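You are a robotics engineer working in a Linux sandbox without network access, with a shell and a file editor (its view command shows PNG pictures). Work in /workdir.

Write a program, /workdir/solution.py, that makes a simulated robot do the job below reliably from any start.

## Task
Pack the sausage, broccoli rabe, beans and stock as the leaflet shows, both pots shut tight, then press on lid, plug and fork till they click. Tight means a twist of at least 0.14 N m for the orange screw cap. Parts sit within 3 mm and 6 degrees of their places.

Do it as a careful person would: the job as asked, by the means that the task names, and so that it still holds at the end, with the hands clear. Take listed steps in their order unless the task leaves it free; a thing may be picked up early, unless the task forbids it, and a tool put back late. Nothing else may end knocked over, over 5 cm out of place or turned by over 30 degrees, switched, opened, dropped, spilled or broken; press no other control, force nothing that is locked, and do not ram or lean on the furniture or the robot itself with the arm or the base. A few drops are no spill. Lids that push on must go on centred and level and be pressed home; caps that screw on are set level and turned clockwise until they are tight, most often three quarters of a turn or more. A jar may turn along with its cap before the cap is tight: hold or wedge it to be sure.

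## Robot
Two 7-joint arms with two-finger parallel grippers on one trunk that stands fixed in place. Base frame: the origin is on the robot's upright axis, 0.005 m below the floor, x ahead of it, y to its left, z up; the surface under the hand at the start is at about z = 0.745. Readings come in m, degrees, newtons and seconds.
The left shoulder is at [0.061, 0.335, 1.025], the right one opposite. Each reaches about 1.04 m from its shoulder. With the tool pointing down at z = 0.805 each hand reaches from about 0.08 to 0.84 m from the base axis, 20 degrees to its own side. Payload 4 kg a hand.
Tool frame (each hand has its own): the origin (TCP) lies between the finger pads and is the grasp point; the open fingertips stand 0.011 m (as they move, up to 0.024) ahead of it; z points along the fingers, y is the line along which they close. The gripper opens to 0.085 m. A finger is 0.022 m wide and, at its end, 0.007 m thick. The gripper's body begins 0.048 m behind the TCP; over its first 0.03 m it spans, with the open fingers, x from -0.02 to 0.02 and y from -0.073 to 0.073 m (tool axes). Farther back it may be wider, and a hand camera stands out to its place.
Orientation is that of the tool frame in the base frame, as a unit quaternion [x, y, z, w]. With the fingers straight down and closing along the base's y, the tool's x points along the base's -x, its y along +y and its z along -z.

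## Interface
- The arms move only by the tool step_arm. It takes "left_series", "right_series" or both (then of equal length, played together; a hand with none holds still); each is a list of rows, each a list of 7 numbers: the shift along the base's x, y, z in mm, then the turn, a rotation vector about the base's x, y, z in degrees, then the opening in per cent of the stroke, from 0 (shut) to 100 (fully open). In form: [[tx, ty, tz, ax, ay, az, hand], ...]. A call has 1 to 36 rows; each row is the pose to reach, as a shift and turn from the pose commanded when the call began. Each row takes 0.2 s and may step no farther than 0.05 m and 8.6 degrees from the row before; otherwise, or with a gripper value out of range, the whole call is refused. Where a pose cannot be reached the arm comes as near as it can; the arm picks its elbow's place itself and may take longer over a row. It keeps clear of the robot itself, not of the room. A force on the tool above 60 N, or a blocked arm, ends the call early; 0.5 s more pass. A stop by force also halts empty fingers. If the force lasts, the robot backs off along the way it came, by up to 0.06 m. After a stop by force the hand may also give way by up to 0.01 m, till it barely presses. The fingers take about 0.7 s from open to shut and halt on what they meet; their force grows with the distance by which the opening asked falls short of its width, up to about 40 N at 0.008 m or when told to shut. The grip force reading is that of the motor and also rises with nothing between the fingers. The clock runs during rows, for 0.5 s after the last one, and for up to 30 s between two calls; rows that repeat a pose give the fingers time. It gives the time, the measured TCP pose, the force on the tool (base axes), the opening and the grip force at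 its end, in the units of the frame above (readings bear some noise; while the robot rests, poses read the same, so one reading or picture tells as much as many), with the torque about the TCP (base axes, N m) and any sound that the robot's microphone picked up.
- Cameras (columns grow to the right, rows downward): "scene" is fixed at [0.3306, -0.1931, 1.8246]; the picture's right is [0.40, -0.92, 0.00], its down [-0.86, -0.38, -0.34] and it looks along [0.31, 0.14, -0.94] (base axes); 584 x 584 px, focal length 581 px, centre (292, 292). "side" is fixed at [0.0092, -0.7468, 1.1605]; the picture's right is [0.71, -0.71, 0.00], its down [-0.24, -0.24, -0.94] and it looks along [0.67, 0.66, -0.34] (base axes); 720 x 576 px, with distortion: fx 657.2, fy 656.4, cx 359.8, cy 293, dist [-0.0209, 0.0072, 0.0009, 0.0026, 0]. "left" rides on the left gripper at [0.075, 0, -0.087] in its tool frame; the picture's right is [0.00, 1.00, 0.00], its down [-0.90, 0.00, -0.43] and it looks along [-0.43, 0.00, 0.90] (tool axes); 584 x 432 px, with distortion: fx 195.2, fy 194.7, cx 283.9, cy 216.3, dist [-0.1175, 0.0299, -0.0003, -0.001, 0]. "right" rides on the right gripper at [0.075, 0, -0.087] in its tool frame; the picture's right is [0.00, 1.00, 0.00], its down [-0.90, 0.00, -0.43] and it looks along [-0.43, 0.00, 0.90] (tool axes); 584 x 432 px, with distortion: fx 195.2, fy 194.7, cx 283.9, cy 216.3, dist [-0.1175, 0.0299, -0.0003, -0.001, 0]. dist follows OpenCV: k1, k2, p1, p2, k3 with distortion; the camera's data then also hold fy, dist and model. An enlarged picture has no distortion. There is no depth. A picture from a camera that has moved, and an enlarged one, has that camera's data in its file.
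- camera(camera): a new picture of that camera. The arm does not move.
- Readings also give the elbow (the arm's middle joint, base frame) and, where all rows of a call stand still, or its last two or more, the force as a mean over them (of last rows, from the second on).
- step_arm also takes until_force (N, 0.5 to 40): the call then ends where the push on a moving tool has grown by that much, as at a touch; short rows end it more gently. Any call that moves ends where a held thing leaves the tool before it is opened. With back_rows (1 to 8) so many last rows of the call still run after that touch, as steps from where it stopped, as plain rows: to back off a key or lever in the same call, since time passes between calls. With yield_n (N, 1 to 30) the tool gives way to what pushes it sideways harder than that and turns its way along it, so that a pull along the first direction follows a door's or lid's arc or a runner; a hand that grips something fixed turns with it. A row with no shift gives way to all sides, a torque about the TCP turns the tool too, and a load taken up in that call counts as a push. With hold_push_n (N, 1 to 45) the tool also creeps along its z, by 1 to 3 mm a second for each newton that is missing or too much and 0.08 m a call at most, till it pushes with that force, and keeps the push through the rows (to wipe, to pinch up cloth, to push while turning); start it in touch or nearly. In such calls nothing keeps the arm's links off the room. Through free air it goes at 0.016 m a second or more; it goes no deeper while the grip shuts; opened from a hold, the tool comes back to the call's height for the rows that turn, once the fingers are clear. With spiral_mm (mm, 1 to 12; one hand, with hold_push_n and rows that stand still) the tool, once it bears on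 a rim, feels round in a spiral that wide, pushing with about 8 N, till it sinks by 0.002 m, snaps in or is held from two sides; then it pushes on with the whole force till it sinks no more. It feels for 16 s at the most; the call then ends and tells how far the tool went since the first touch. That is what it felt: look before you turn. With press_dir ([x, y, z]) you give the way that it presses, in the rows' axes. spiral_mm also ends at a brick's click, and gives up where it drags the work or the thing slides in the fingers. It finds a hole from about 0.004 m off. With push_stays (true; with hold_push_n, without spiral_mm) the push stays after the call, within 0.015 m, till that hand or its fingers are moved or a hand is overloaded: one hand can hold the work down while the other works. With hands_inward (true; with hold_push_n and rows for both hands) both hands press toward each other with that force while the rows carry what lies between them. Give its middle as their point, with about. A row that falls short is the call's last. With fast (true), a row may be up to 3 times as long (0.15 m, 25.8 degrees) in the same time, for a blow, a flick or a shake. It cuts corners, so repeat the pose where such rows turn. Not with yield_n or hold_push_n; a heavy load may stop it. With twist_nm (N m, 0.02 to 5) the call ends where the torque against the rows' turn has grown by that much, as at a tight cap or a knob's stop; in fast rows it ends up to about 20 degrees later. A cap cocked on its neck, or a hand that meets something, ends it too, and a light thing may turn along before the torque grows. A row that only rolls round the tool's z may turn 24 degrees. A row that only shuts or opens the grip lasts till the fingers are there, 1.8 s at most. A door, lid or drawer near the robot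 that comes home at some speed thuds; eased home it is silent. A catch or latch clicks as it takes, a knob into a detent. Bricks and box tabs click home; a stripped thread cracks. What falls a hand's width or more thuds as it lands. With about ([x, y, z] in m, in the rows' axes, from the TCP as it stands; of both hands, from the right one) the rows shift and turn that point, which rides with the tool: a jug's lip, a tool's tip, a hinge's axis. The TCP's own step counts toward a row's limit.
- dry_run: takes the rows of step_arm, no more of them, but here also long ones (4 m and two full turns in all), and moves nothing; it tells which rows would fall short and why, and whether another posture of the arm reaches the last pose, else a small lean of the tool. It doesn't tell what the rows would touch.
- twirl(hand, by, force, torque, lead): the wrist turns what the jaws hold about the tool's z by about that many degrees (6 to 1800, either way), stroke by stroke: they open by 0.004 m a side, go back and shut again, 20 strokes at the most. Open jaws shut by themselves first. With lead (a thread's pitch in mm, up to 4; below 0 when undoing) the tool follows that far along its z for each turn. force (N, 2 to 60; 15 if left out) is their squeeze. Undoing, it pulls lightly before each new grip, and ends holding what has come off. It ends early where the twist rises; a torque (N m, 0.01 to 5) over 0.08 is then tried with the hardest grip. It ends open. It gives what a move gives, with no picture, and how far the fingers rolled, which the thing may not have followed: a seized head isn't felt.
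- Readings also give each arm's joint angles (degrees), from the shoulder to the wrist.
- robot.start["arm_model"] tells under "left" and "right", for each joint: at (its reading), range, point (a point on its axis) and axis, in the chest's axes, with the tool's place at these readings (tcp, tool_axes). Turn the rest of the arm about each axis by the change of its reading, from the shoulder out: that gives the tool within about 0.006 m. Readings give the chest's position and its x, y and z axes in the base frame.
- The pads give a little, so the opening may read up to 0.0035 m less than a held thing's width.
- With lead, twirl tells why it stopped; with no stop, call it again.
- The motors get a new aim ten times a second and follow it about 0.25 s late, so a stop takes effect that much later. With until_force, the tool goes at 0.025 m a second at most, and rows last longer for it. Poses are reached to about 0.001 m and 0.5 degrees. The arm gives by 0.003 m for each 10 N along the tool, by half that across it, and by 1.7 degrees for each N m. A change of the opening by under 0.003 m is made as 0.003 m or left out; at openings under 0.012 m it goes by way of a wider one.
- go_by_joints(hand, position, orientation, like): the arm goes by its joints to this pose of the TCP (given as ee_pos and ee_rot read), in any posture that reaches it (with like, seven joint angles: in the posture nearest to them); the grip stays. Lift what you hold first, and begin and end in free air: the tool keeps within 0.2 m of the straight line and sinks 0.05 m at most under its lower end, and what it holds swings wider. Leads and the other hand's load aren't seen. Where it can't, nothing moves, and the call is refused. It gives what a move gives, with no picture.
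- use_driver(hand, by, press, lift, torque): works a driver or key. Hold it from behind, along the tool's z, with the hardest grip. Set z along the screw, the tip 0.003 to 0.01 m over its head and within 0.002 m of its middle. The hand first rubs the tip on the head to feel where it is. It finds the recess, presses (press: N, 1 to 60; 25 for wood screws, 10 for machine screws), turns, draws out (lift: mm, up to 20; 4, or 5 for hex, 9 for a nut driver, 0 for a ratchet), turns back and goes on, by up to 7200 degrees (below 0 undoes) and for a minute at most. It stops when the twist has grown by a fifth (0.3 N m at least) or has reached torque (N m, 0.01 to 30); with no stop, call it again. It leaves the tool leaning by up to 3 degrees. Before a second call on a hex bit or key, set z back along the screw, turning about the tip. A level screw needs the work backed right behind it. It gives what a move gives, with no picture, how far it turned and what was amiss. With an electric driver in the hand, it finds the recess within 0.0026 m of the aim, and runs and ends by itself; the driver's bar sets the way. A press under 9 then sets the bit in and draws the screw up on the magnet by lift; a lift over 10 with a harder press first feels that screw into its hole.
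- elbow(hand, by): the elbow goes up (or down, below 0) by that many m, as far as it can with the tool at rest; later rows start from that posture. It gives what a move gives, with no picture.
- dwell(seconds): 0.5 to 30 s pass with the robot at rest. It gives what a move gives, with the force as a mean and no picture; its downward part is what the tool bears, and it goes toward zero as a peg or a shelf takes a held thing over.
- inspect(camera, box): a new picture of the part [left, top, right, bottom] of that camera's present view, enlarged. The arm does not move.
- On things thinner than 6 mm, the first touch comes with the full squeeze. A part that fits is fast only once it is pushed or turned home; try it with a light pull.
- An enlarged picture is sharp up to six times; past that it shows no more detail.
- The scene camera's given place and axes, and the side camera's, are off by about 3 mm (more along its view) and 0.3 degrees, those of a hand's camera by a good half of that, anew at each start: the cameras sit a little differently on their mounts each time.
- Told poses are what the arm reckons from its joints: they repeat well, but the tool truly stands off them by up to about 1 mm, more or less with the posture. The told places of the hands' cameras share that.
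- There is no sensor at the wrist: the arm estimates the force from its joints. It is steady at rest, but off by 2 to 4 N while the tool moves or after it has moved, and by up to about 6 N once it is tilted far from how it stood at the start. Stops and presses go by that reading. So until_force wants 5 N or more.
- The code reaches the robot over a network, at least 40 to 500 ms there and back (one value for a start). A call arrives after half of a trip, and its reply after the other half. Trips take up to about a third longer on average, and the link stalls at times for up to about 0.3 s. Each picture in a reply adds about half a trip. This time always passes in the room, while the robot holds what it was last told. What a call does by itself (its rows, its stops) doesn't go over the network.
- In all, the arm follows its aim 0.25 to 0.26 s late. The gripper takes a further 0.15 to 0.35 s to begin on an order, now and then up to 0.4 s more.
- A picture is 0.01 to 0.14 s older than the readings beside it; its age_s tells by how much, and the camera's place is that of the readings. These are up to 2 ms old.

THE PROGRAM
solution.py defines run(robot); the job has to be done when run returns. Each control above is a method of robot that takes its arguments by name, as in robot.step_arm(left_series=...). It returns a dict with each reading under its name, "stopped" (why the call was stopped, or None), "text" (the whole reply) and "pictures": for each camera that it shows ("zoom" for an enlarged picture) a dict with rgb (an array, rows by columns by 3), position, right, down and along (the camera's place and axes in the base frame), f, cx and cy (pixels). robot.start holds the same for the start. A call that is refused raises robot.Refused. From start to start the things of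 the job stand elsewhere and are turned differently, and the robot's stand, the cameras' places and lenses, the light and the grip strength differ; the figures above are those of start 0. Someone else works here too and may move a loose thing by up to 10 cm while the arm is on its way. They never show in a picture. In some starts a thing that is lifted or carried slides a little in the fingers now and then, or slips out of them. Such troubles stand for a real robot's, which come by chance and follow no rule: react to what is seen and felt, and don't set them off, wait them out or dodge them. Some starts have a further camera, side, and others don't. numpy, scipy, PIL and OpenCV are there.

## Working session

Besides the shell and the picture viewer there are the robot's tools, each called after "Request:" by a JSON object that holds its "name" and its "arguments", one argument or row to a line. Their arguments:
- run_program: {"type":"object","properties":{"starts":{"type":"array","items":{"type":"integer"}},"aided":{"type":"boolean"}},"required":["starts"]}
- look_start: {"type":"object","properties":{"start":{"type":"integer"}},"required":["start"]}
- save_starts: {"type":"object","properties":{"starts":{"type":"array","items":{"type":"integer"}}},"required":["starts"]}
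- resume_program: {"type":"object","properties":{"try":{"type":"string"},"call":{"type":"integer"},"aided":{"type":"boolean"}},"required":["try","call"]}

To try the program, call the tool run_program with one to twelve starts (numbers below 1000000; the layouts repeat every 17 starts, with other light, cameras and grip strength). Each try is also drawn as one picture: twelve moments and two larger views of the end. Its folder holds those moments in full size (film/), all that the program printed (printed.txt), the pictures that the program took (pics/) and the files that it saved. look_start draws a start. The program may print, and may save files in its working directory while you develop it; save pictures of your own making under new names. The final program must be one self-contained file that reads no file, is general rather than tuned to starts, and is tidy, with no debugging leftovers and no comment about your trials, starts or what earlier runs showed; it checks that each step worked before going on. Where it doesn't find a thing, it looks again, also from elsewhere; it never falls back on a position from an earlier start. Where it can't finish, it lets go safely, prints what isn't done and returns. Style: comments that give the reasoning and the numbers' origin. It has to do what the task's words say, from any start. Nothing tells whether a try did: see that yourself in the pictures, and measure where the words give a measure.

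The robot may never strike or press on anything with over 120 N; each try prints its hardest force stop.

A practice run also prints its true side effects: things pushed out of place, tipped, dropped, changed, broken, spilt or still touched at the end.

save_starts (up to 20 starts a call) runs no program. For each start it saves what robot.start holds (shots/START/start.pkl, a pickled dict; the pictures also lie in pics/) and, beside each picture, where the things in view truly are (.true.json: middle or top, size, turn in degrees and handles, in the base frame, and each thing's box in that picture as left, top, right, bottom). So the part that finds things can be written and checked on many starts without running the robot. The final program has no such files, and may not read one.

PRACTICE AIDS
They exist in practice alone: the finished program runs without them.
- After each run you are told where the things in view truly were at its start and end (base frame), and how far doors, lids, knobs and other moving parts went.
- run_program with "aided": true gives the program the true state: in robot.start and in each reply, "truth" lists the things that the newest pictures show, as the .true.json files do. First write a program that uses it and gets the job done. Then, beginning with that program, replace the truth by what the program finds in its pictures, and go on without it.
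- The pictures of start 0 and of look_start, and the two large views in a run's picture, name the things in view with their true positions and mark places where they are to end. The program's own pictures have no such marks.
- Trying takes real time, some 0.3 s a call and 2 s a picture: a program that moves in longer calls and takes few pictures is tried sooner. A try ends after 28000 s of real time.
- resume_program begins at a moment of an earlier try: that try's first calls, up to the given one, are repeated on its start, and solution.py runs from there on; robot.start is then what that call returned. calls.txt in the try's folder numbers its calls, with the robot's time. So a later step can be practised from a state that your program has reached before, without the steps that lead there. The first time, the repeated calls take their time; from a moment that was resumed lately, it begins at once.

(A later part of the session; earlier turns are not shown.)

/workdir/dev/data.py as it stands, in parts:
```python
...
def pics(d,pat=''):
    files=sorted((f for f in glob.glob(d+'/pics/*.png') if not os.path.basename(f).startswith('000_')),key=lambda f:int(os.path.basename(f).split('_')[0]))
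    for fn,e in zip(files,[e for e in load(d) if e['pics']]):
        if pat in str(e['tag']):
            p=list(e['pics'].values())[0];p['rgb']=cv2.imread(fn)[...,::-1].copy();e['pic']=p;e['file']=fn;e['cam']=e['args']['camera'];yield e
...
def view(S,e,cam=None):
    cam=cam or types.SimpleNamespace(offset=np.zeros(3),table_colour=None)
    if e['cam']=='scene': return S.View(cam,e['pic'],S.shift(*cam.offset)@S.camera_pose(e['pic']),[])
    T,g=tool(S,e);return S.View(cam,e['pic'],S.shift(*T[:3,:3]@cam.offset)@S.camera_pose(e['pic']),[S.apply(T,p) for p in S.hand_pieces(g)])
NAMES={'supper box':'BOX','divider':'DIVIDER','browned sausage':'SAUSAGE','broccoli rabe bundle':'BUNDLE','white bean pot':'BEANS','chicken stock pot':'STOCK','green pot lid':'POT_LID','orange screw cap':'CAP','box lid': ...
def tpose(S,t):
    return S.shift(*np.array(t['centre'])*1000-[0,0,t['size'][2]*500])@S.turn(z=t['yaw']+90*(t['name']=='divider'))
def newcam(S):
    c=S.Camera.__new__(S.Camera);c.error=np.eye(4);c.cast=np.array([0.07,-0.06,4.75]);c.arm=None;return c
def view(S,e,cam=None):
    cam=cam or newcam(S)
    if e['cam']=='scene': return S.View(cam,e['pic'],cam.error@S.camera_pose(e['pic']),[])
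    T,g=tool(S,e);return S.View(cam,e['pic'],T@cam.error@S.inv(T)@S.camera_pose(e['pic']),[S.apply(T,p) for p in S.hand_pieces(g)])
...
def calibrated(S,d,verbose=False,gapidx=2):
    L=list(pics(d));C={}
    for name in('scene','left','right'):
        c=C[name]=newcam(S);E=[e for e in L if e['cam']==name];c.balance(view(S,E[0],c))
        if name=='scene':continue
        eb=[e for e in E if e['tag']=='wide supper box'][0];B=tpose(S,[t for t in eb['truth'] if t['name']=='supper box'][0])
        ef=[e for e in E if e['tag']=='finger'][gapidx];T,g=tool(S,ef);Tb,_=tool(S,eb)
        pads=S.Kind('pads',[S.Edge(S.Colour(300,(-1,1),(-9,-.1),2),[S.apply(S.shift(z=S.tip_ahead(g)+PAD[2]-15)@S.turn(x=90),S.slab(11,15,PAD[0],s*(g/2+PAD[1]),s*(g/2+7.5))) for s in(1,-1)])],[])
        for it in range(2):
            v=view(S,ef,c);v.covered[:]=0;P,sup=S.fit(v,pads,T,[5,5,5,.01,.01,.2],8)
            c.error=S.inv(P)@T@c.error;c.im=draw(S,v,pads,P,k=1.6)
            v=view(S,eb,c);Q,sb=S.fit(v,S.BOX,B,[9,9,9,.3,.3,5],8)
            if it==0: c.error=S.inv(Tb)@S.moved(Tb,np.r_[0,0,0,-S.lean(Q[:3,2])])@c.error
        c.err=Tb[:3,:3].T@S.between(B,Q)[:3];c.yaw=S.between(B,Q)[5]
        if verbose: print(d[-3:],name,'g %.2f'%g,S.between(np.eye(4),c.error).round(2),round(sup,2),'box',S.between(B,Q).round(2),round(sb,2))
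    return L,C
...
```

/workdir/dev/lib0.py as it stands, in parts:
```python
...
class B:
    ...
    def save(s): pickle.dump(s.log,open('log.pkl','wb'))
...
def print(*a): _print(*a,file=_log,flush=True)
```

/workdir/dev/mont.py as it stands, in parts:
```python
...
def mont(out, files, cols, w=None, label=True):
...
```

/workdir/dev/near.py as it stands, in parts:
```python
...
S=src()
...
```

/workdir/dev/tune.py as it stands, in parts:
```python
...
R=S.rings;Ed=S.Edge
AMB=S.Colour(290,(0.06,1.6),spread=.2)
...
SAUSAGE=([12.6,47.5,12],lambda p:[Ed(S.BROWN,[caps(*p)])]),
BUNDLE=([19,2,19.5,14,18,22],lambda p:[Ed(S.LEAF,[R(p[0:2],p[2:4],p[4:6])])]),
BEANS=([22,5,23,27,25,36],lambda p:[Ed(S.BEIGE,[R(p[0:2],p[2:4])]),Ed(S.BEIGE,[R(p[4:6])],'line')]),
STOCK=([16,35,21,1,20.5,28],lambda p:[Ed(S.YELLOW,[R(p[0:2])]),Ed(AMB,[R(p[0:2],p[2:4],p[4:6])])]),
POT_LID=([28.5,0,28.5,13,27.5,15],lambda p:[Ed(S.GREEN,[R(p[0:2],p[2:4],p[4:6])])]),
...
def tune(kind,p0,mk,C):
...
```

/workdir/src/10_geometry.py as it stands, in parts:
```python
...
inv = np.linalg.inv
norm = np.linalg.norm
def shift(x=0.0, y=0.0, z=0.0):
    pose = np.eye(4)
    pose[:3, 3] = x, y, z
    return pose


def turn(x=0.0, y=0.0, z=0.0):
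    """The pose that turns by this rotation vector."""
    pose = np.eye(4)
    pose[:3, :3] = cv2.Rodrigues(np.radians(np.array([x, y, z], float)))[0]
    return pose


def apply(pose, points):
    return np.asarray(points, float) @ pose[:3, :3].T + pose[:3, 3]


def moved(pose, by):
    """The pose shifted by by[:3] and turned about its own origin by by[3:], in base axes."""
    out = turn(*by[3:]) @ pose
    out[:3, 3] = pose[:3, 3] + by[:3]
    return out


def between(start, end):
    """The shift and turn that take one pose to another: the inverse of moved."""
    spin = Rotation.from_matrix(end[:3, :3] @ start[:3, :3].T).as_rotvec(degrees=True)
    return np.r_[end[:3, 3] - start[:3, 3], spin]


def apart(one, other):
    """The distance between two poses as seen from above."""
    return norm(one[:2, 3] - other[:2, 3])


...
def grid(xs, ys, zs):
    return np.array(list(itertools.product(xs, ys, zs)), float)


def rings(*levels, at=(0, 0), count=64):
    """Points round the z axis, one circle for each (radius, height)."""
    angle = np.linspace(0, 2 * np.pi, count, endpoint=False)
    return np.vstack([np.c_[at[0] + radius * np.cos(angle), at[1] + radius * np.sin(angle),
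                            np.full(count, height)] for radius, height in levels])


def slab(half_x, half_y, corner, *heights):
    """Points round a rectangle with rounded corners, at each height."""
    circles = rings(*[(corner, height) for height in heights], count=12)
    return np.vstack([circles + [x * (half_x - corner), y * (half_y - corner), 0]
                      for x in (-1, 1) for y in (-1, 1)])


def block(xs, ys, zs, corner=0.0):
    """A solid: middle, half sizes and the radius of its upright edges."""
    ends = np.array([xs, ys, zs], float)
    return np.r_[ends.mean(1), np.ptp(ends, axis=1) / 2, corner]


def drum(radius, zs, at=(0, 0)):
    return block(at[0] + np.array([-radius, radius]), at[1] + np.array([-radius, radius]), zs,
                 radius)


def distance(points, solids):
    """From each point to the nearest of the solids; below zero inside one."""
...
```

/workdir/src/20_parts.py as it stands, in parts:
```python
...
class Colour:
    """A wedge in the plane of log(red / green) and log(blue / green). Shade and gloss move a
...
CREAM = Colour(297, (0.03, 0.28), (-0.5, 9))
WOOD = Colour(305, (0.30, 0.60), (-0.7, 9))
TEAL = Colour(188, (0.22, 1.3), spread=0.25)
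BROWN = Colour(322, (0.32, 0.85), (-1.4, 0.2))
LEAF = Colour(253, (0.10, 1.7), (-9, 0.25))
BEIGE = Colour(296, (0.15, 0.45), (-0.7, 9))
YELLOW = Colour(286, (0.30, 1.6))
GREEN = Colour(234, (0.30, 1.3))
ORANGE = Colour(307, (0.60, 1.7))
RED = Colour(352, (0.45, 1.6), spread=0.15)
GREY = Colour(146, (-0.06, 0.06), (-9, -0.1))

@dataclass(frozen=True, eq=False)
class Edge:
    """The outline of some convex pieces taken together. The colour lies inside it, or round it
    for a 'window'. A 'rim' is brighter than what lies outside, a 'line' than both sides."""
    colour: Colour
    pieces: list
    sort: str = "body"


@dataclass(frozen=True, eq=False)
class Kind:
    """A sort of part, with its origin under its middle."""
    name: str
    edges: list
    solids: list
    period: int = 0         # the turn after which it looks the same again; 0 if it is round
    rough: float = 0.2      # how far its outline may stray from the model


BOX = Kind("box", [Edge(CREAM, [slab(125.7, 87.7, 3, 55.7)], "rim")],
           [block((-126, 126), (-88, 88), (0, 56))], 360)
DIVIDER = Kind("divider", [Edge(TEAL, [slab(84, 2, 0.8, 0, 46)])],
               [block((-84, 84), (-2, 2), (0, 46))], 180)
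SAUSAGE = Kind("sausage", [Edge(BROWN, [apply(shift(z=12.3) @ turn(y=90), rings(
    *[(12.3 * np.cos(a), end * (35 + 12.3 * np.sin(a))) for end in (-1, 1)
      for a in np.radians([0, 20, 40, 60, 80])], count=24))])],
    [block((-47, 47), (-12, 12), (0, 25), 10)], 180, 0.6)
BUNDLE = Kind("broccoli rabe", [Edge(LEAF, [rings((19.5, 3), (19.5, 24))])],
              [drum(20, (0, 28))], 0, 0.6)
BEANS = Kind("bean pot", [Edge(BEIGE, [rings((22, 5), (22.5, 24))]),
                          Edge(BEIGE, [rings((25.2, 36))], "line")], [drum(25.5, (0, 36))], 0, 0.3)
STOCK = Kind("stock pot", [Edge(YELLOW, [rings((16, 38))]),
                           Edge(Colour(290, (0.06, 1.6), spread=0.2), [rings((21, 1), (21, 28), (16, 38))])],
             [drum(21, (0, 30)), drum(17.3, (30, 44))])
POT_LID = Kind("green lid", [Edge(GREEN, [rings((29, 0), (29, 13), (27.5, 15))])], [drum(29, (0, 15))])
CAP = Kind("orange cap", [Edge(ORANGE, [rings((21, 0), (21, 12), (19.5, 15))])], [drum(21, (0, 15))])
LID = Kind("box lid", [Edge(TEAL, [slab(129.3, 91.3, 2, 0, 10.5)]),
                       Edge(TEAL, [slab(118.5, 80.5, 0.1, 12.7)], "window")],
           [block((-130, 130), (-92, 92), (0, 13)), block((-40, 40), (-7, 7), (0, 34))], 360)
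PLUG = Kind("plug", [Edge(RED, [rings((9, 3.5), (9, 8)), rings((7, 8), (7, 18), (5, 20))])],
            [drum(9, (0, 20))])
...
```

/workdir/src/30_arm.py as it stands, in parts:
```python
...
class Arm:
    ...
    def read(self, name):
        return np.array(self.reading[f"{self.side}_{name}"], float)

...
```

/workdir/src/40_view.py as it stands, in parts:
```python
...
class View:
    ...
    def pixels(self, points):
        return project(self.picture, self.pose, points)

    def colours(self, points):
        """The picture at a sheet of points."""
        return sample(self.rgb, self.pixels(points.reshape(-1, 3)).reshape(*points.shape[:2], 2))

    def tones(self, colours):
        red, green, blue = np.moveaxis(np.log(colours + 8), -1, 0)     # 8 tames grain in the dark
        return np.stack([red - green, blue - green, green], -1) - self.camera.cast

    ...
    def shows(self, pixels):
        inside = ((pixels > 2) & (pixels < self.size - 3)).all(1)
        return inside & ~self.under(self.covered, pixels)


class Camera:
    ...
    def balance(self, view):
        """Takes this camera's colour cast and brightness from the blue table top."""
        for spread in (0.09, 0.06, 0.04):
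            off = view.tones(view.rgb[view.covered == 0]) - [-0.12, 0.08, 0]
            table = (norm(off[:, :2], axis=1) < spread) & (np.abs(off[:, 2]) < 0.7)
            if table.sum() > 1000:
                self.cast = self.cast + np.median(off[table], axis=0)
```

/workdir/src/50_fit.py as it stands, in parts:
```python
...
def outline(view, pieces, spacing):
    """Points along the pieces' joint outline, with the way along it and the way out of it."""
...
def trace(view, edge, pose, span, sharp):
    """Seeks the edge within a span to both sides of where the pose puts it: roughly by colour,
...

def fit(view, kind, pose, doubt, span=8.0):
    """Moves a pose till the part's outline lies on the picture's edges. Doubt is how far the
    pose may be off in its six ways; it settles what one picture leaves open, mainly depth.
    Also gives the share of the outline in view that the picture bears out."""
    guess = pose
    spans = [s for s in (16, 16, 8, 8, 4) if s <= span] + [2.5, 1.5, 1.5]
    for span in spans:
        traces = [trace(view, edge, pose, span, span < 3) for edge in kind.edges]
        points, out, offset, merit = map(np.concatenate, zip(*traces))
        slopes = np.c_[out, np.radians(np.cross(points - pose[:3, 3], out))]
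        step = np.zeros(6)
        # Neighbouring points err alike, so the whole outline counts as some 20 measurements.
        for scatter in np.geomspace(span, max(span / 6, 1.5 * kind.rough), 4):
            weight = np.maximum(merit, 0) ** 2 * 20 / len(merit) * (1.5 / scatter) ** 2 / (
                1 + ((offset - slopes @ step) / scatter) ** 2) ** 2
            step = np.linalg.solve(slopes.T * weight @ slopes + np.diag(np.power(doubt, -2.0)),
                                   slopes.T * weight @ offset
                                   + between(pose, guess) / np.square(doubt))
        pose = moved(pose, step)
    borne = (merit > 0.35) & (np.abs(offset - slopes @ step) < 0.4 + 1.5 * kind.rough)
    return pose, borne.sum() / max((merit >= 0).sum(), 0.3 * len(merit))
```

View /workdir/tmp/a.png

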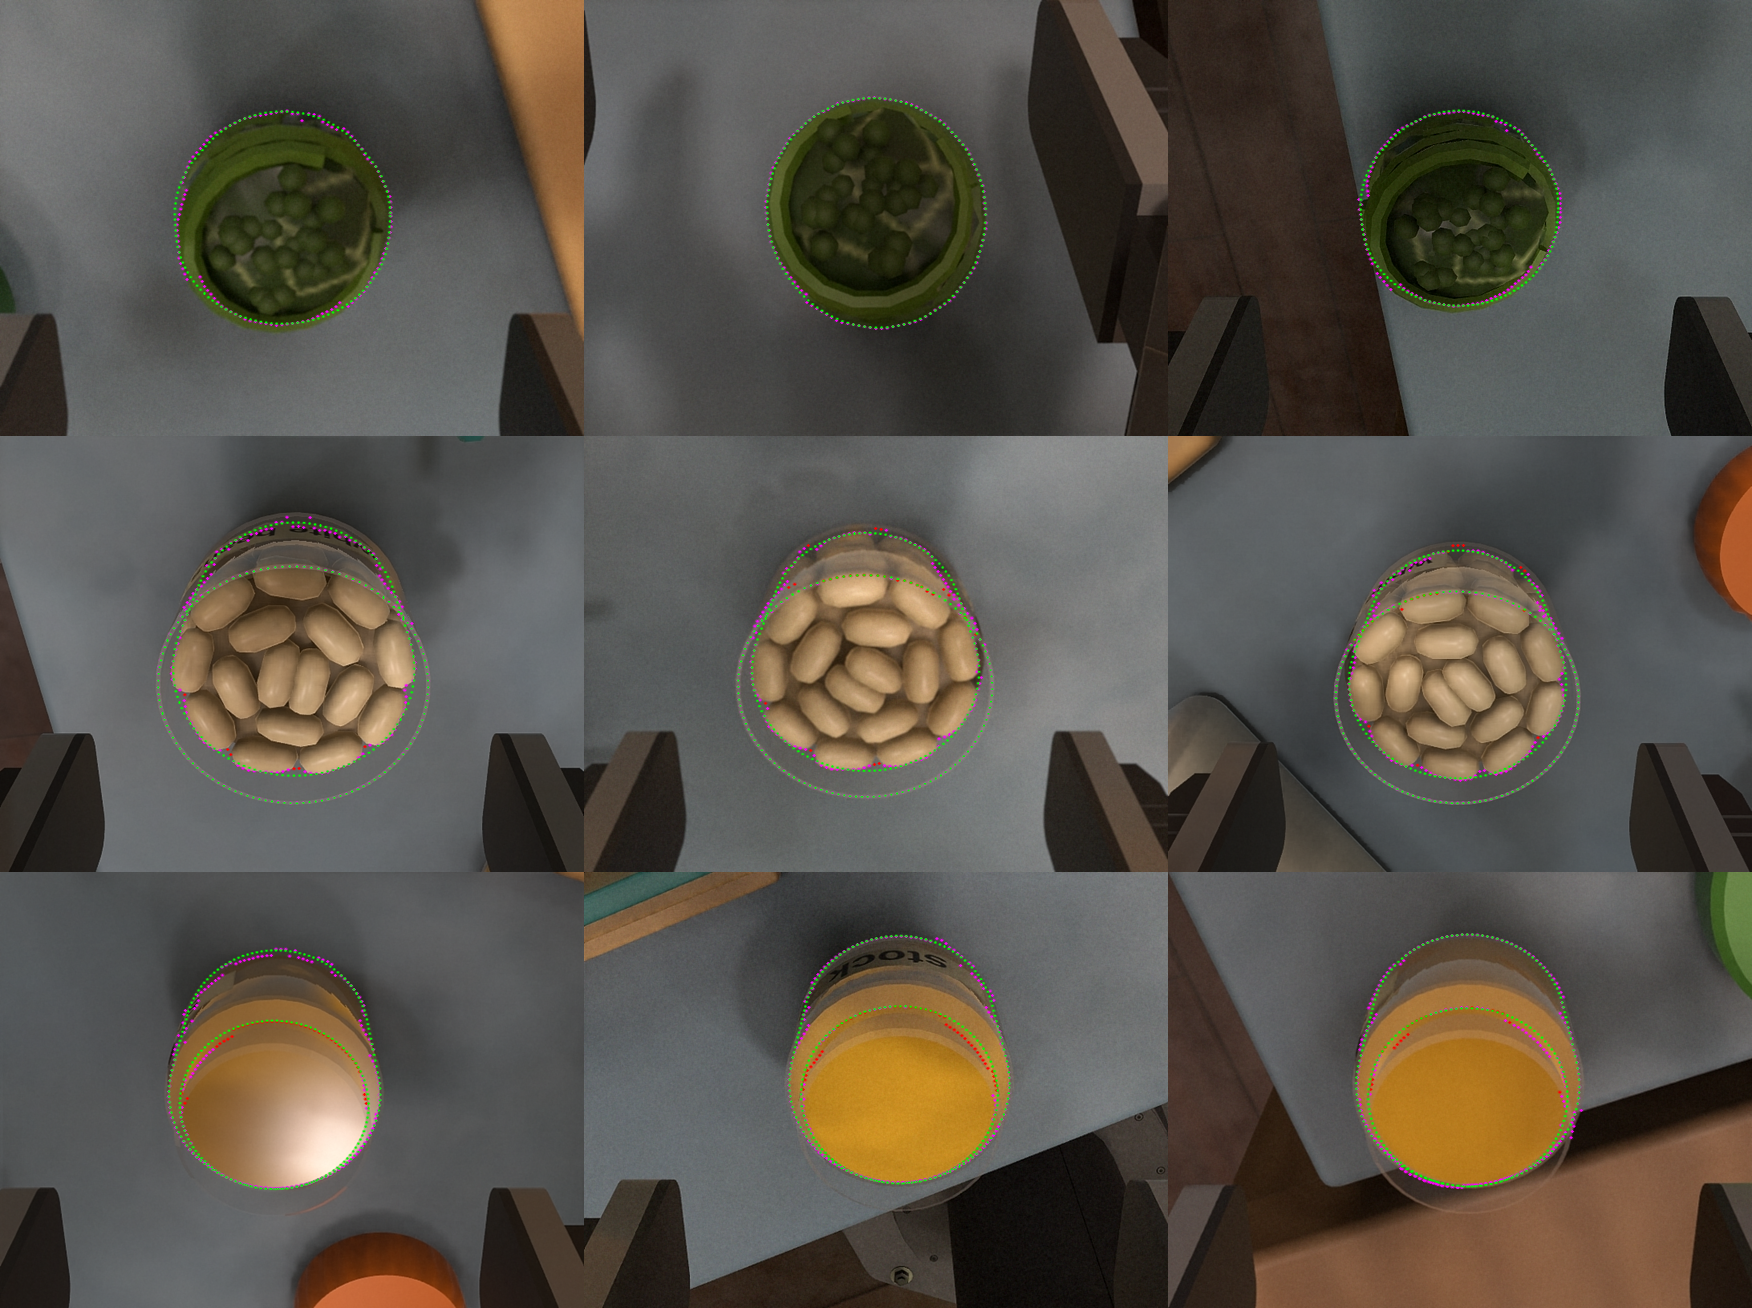

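```bash
cd /workdir && python - <<'E'
p='dev/tune.py';s=open(p).read()
s=s.replace("STOCK=([16,35,21,1,20.5,28],lambda p:[Ed(S.YELLOW,[R(p[0:2])]),Ed(AMB,[R(p[0:2],p[2:4],p[4:6])])]),","STOCK=([19.9,29,17,44],lambda p:[Ed(S.YELLOW,[R(p[0:2])]),Ed(AMB,[R(p[2:4])],'line')]),")
s=s.replace("BUNDLE=([19,2,19.5,14,18,22],lambda p:[Ed(S.LEAF,[R(p[0:2],p[2:4],p[4:6])])]),","BUNDLE=([18,19.3,18.7],lambda p:[Ed(S.LEAF,[R((p[0],5),(p[1],13),(p[2],22))])]),")
s=s.replace("BEANS=([22,5,23,27,25,36]","BEANS=([24,0,23.3,29,25,36]")
open(p,'w').write(s)
E
python dev/tune.py 3 BUNDLE STOCK FORK BEANS; python - <<'E'
from PIL import Image
i=Image.open('/workdir/tmp/a.png');i.crop((0,0,i.width,436*3)).resize((1314,981)).save('/workdir/tmp/a.png')
E
```

```text
BUNDLE [17.71 19.63 18.03]
STOCK [20.18 28.81 17.02 43.25]
FORK [-69.83   6.73   1.52  10.77  23.92  69.73  10.77   6.71   6.73]
BEANS [24.05  0.69 23.3  29.08 25.03 36.  ]
```

View /workdir/tmp/a.png

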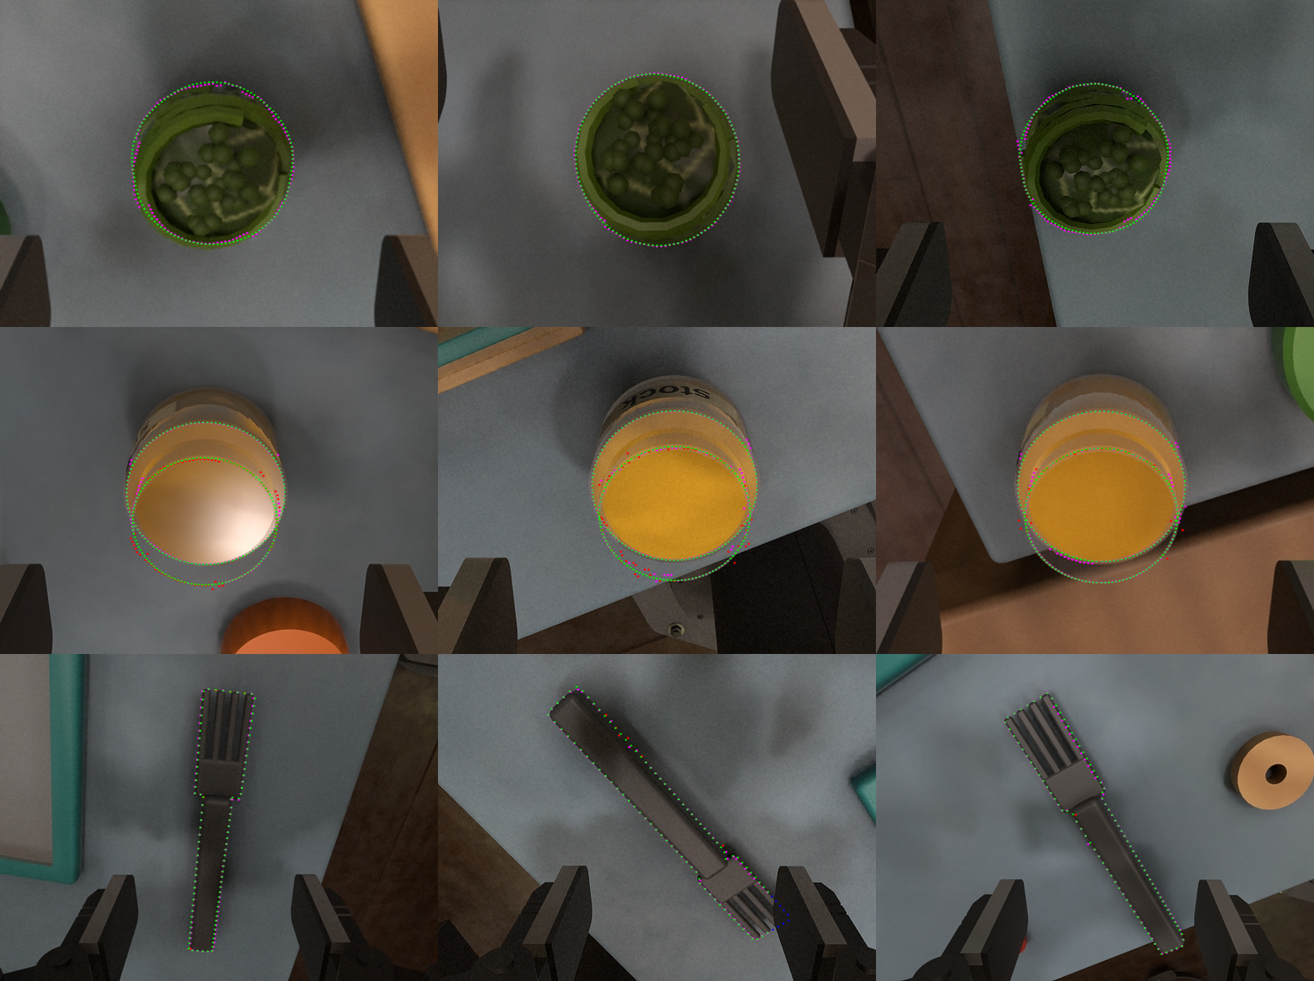

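```bash
cd /workdir && python - <<'E'
p='src/20_parts.py';s=open(p).read()
a=s.index('@dataclass(frozen=True, eq=False)\nclass Kind')
s=s[:a]+'''@dataclass(frozen=True, eq=False)
class Kind:
    """A sort of thing, with its origin under its middle. All sizes are measured in pictures."""
    name: str
    edges: list
    solids: list
    period: int = 0         # the turn after which it looks the same again; 0 if it is round
    rough: float = 0.2      # how far its outline may stray from the model
    marks: list = None      # edges that tell its two ends apart

    @cached_property
    def points(self):
        return np.vstack([piece for edge in self.edges for piece in edge.pieces])


def capsule(radius, half_length):
    levels = [(radius * np.cos(angle), end * (half_length - radius + radius * np.sin(angle)))
              for end in (-1, 1) for angle in np.radians([0, 20, 40, 60, 80])]
    return apply(turn(y=90), rings(*levels, count=24))


BEAN_RING, STOCK_RING, VENT = (88.8, 40), (88.8, -42), (-70, 45)

BOX = Kind("box", [Edge(CREAM, [slab(125.7, 87.7, 4, 55.7)], "rim")],
           [block((-126, 126), (-88, 88), (0, 56))], 360,
           marks=[Edge(CREAM, [rings((28.4, 11.3), at=BEAN_RING),
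                               rings((25, 11.3), at=STOCK_RING)], "rim")])
DIVIDER = Kind("divider", [Edge(TEAL, [slab(83.8, 2, 0.8, 0.5, 45.5)])],
               [block((-84, 84), (-2, 2), (0, 46))], 180)
SAUSAGE = Kind("sausage", [Edge(BROWN, [capsule(13.1, 47.8) + [0, 0, 12.5]])],
               [block((-47, 47), (-12, 12), (0, 25), 10)], 180, 0.6)
BUNDLE = Kind("broccoli rabe", [Edge(LEAF, [rings((17.8, 5), (19.5, 13), (18.3, 22))])],
              [drum(20, (0, 28))], 0, 0.9)
BEANS = Kind("bean pot", [Edge(BEIGE, [rings((24, 0.7), (23.3, 29.1))]),
                          Edge(BEIGE, [rings((25, 36))], "line")], [drum(25.5, (0, 36))], 0, 0.3)
STOCK = Kind("stock pot", [Edge(YELLOW, [rings((20.2, 28.8))])],
             [drum(21, (0, 30)), drum(17.3, (30, 44))])
POT_LID = Kind("green lid", [Edge(GREEN, [rings((28.4, 0), (28.4, 13.2))])], [drum(28.5, (0, 15))])
CAP = Kind("orange cap", [Edge(ORANGE, [rings((21, 0.6), (21.3, 9), (19.9, 14.8))])], [drum(21, (0, 15))])
LID = Kind("box lid", [Edge(TEAL, [slab(129.3, 91.3, 2, 0, 10.5)]),
                       Edge(TEAL, [slab(118.5, 80.5, 0.1, 12.7)], "window")],
           [block((-130, 130), (-92, 92), (0, 13)), block((-40, 40), (-7, 7), (0, 34))], 360,
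           marks=[Edge(Colour(175, (0.15, 1.3), spread=0.3), [rings((8.8, 12.7), at=VENT)])])
PLUG = Kind("plug", [Edge(RED, [rings((8.9, 6), (8.9, 7.5)), rings((6.9, 8), (6.9, 17.1), (5, 20))])],
            [drum(9, (0, 20))])
FORK = Kind("fork", [Edge(GREY, [grid((-69.8, 24), (-6.7, 6.7), (1.5, 11)),
                                 grid((23.9, 69.7), (-10.7, 10.7), (5.5, 7.5))])],
            [block((-70, 22), (-7, 7), (0, 13)), block((22, 70), (-11, 11), (0, 8))], 360, 0.3)
LEAFLET = Kind("leaflet", [Edge(Colour(300, (0.02, 0.17), (-0.5, 9)), [
    apply(shift(z=3) @ turn(y=30), grid([0], (-210, 210), (0, 300)))])],
    [block((rise * 0.577, 170), (-210, 210), (rise, rise + 15)) for rise in range(0, 260, 15)],
    360, 2.0)
BOARD = Kind("board", [Edge(WOOD, [slab(100, 100, 3, 0, 12)])],
             [block((-100, 100), (-100, 100), (0, 12))], 90, 0.5)
RING = Kind("wooden ring", [Edge(WOOD, [rings((16, 0), (16, 10))])], [drum(16, (0, 10))])
'''
open(p,'w').write(s)
p='src/50_fit.py';s=open(p).read()
a=s.index('def fit(')
s=s[:a]+'''def fit(views, kind, pose, doubt, span=8):
    """Moves a pose till the thing's outline lies on the pictures' edges. Doubt is how far the
    pose may be off along and about its own axes; it settles what the pictures leave open, mainly
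    depth. Also gives the share of the outline in view that the pictures bear out."""
    guess = pose
    axes = np.kron(np.eye(2), pose[:3, :3])
    stiffness = axes / np.square(doubt) @ axes.T
    finest = max(1.5, 2 * min(norm(pose[:3, 3] - view.eye) / view.picture["f"] for view in views))
    stages = [(wide, False) for wide in (32, 32, 16, 16, 8, 8, 4) if wide <= span]
    for span, sharp in stages + [(finest + 1, True), (finest, True), (finest, True)]:
        traces = [trace(view, edge, pose, span, sharp) for view in views for edge in kind.edges]
        points, out, offset, merit = map(np.concatenate, zip(*traces))
        slopes = np.c_[out, np.radians(np.cross(points - pose[:3, 3], out))]
        step = np.zeros(6)
        # Neighbouring points err alike, so the whole outline counts as some 20 measurements.
        for scatter in np.geomspace(span, max(span / 6, 1.5 * kind.rough), 4):
            weight = np.maximum(merit, 0) ** 2 * 20 / len(merit) * (1.5 / scatter) ** 2 / (
                1 + ((offset - slopes @ step) / scatter) ** 2) ** 2
            step = np.linalg.solve(slopes.T * weight @ slopes + stiffness,
                                   slopes.T * weight @ offset + stiffness @ between(pose, guess))
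        pose = moved(pose, step)
    borne = (merit > 0.3) & (np.abs(offset - slopes @ step) < finest / 4 + 1.5 * kind.rough)
    return pose, borne.sum() / max((merit >= 0).sum(), 0.3 * len(merit))


def figure(kind, pose, paint):
    """Masks of where the thing shows its colour, and of a band round that where it should not.
    The band is widest at the ends, so that a piece of something longer is no match."""
    middle = kind.points.mean(0)
    body, *inner = kind.edges
    inside = paint([apply(pose, piece) for piece in body.pieces])
    for edge in inner:
        if edge.sort == "window":
            inside &= 1 - paint([apply(pose, piece) for piece in edge.pieces])
    size = np.ptp(kind.points[:, :2], axis=0)
    growth = np.r_[1 + np.clip(0.35 * size, 12, 40) / size, 1]
    return inside > 0, paint([apply(pose, middle + (piece - middle) * growth)
                              for piece in body.pieces]) > inside


def likeness(view, kind, pose):
    """How well the colours bear the pose out, from 0 to 1."""
    means = []
    for mask in figure(kind, pose, view.paint):
        match = kind.edges[0].colour.match(view.tones(view.rgb[mask & (view.covered == 0)]))
        means.append(match.sum() / max(len(match), 0.4 * mask.sum(), 1))
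    return means[0] - means[1]


def facing(view, kind, pose, doubt, span):
    """Fits a thing that may lie either way round."""
    def clarity(result):
        merit = np.concatenate([trace(view, edge, result[0], 2.0, True)[3]
                                for edge in kind.marks or kind.edges])
        return np.where(merit < 0, 0.3, merit).mean()

    return max((fit([view], kind, pose @ turn(z=angle), doubt, span)
                for angle in ((0, 180) if kind.period == 360 else (0,))), key=clarity)


def candidates(view, kind, middle, radius, count):
    """Rough poses where the thing may stand within a radius of the middle, the best first.
    The picture is laid flat at the thing's own height and matched with its figure at each turn."""
    size = np.ptp(kind.points[:, :2], axis=0).max()
    cell = max(2.0, size / 70)
    height = middle[2] + kind.points[:, 2].mean()
    half = int(0.8 * size / cell) + 8
    steps = np.arange(-radius - half * cell, radius + half * cell, cell)
    xs, ys = np.meshgrid(middle[0] + steps, middle[1] + steps)
    sheet = np.stack([xs, ys, np.full_like(xs, height)], -1)
    shown = view.shows(view.pixels(sheet.reshape(-1, 3))).reshape(xs.shape)
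    match = np.where(shown, kind.edges[0].colour.match(view.tones(view.colours(sheet))), 0.25)

    def paint(pieces):
        mask = np.zeros((2 * half + 1,) * 2, np.uint8)
        for piece in pieces:
            rays = piece - view.eye
            flat = (view.eye + rays * (height - view.eye[2]) / rays[:, 2:] - middle)[:, :2]
            cv2.fillConvexPoly(mask, cv2.convexHull(np.int32((flat / cell + half).round())), 1)
        return mask

    best, turns = np.zeros(xs.shape), np.zeros(xs.shape)
    for angle in range(0, kind.period or 1, 6):
        inside, band = figure(kind, shift(*middle) @ turn(z=angle), paint)
        pattern = inside / inside.sum() - band / max(band.sum(), 1)
        score = cv2.filter2D(np.float32(match), -1, np.float32(pattern))
        turns[score > best] = angle
        best = np.maximum(best, score)
    best[np.hypot(xs - middle[0], ys - middle[1]) > radius] = 0
    poses = []
    while len(poses) < count and best.max() > 0.2:
        peak = np.unravel_index(best.argmax(), best.shape)
        poses.append(shift(xs[peak], ys[peak], middle[2]) @ turn(z=turns[peak]))
        best[distance(apply(inv(poses[-1]), sheet.reshape(-1, 3)) * [1, 1, 0], kind.solids[:1])
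             .reshape(xs.shape) < 15] = 0
    return poses
'''
open(p,'w').write(s)
E
sed -i 's/S.fit(v,/S.fit([v],/g' dev/data.py dev/near.py
cat > dev/scene.py <<'E'
from near import *
import time
ims=[];COUNT=dict(DIVIDER=2,SAUSAGE=3,BUNDLE=3)
for d in sorted(glob.glob('runs/01[78]_*')):
    e=next(pics(d,'scene'));c=newcam(S);v=view(S,e,c);c.balance(v);im=np.ascontiguousarray(e['pic']['rgb']).copy();t0=time.time();line=d[-3:]
    for kind in 'LEAFLET BOX LID DIVIDER POT_LID CAP STOCK PLUG BUNDLE SAUSAGE BEANS FORK BOARD RING'.split():
        K=getattr(S,kind);R=[]
        for P in S.candidates(v,K,np.array([600,0,740.]),750,COUNT.get(kind,1)+4):
            P,sup=S.fit([v],K,P,[20,20,.5,.01,.01,10],32 if kind=='LEAFLET' else 16 if kind in('BOX','LID','BOARD') else 8);R.append((S.likeness(v,K,P),sup,P))
        R.sort(key=lambda r:-r[0]);TT=[tpose(S,t) for t in e['truth'] if NAMES.get(t['name'])==kind];line+=' '+kind[:4];n=0;got=[]
        for l,sup,P in R:
            if any(S.apart(P,Q)<20 for Q in got):continue
            got.append(P);ok=any(S.apart(P,T)<15 for T in TT);n+=1
            line+=' %s%d/%d'%('' if ok else '!' if n<=len(TT) else '(',l*100,sup*100)
            if n>COUNT.get(kind,1):break
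            for p in v.pixels(S.outline(v,[S.apply(P,x) for x in K.edges[0].pieces],3)[0]): cv2.circle(im,tuple(np.int32(p.round())),0,(255,0,255))
        for P in got[:COUNT.get(kind,1)]: v.covered|=v.paint([S.apply(P,x) for x in K.edges[0].pieces])
    print(line,'%.0fs'%(time.time()-t0));ims.append(im)
mont('tmp/a.png',ims[2:],3)
E
python dev/scene.py
```

```text
103 LEAF (42/19 (41/22 BOX !40/38 (28/21 LID 87/70 (43/41 DIVI 64/80 62/34 (24/35 POT_ 84/62 CAP 58/74 STOC 84/100 (20/22 PLUG 70/82 (25/27 BUND 66/91 60/68 54/94 (19/26 SAUS 70/93 68/97 63/100 (35/0 BEAN 59/30 (37/5 FORK 65/92 (40/45 BOAR (94/65 (51/41 RING (63/99 (38/30 8s
101 LEAF (87/100 (20/20 BOX 90/95 (48/42 LID 84/92 (38/19 DIVI 47/76 39/44 (19/20 POT_ 87/88 CAP 61/80 STOC 90/100 (23/19 PLUG 55/100 (40/43 BUND 70/97 70/100 60/99 (0/0 SAUS 73/92 69/94 67/65 (50/45 BEAN 64/49 (42/18 FORK 51/85 (47/2 BOAR (91/55 (61/50 RING (57/100 (38/33 8s
106 LEAF (79/93 (49/56 BOX !76/54 (32/0 LID 85/76 (32/16 DIVI 60/68 !23/23 20/76 POT_ 91/57 CAP 71/70 STOC 59/100 (0/0 PLUG 74/100 BUND 80/96 77/96 77/88 (0/0 SAUS 77/100 74/76 70/94 (42/53 BEAN 72/30 (34/11 FORK 60/89 (43/14 BOAR (91/39 (51/60 RING (65/63 (44/51 8s
107 LEAF (78/100 (48/43 BOX 92/61 (34/0 LID 89/75 (38/45 DIVI 28/62 !19/20 (17/10 POT_ 82/59 CAP 42/47 (21/30 STOC 92/100 (35/17 PLUG 73/97 BUND 83/92 79/84 74/73 (37/40 SAUS 73/94 66/96 55/96 (48/5 BEAN 65/33 (49/23 FORK 59/98 (56/27 BOAR (88/77 (29/49 RING (59/57 (39/25 8s
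111 LEAF (81/90 (44/32 BOX !81/62 (48/4 LID 87/80 (33/45 DIVI 59/66 22/70 POT_ 83/59 CAP 69/48 (22/24 STOC 90/100 (15/27 PLUG 73/100 BUND 88/99 82/90 74/88 (0/0 SAUS 80/96 72/80 71/96 (36/51 BEAN 73/28 (34/9 FORK 73/97 (39/37 BOAR (89/54 (52/48 RING (62/65 (37/39 8s
112 LEAF (41/39 (24/28 BOX !82/50 34/98 LID 89/85 (55/44 DIVI 44/73 !25/30 (21/24 POT_ 86/62 CAP 64/77 (21/21 STOC 81/100 (33/0 PLUG 68/98 (26/33 BUND 77/87 71/100 70/96 (38/40 SAUS 79/95 70/96 55/94 (32/0 BEAN 63/28 (36/13 FORK 61/98 (53/13 BOAR (90/54 (57/71 RING (61/64 (26/29 9s
115 LEAF (51/41 (44/27 BOX 79/80 (76/39 LID 84/70 (32/22 DIVI !52/44 38/64 32/52 POT_ 87/68 CAP 57/38 STOC 92/100 (0/0 PLUG 69/100 (41/54 BUND 82/97 77/93 62/100 (22/55 SAUS 75/98 73/91 73/94 (43/13 BEAN 70/31 (37/14 FORK 64/98 (47/31 BOAR (89/54 (48/39 RING (62/55 (42/41 8s
116 LEAF (81/100 (37/43 BOX 78/87 (33/10 LID 87/84 (44/44 DIVI 53/53 23/54 (13/22 POT_ 79/92 CAP 72/85 (30/38 STOC !23/21 (23/17 PLUG 62/100 BUND 78/94 76/95 75/83 (0/47 SAUS 75/97 59/74 53/79 (36/6 BEAN 58/25 (41/14 FORK 61/99 (49/32 BOAR (92/75 (49/29 RING (56/98 (45/45 8s
```

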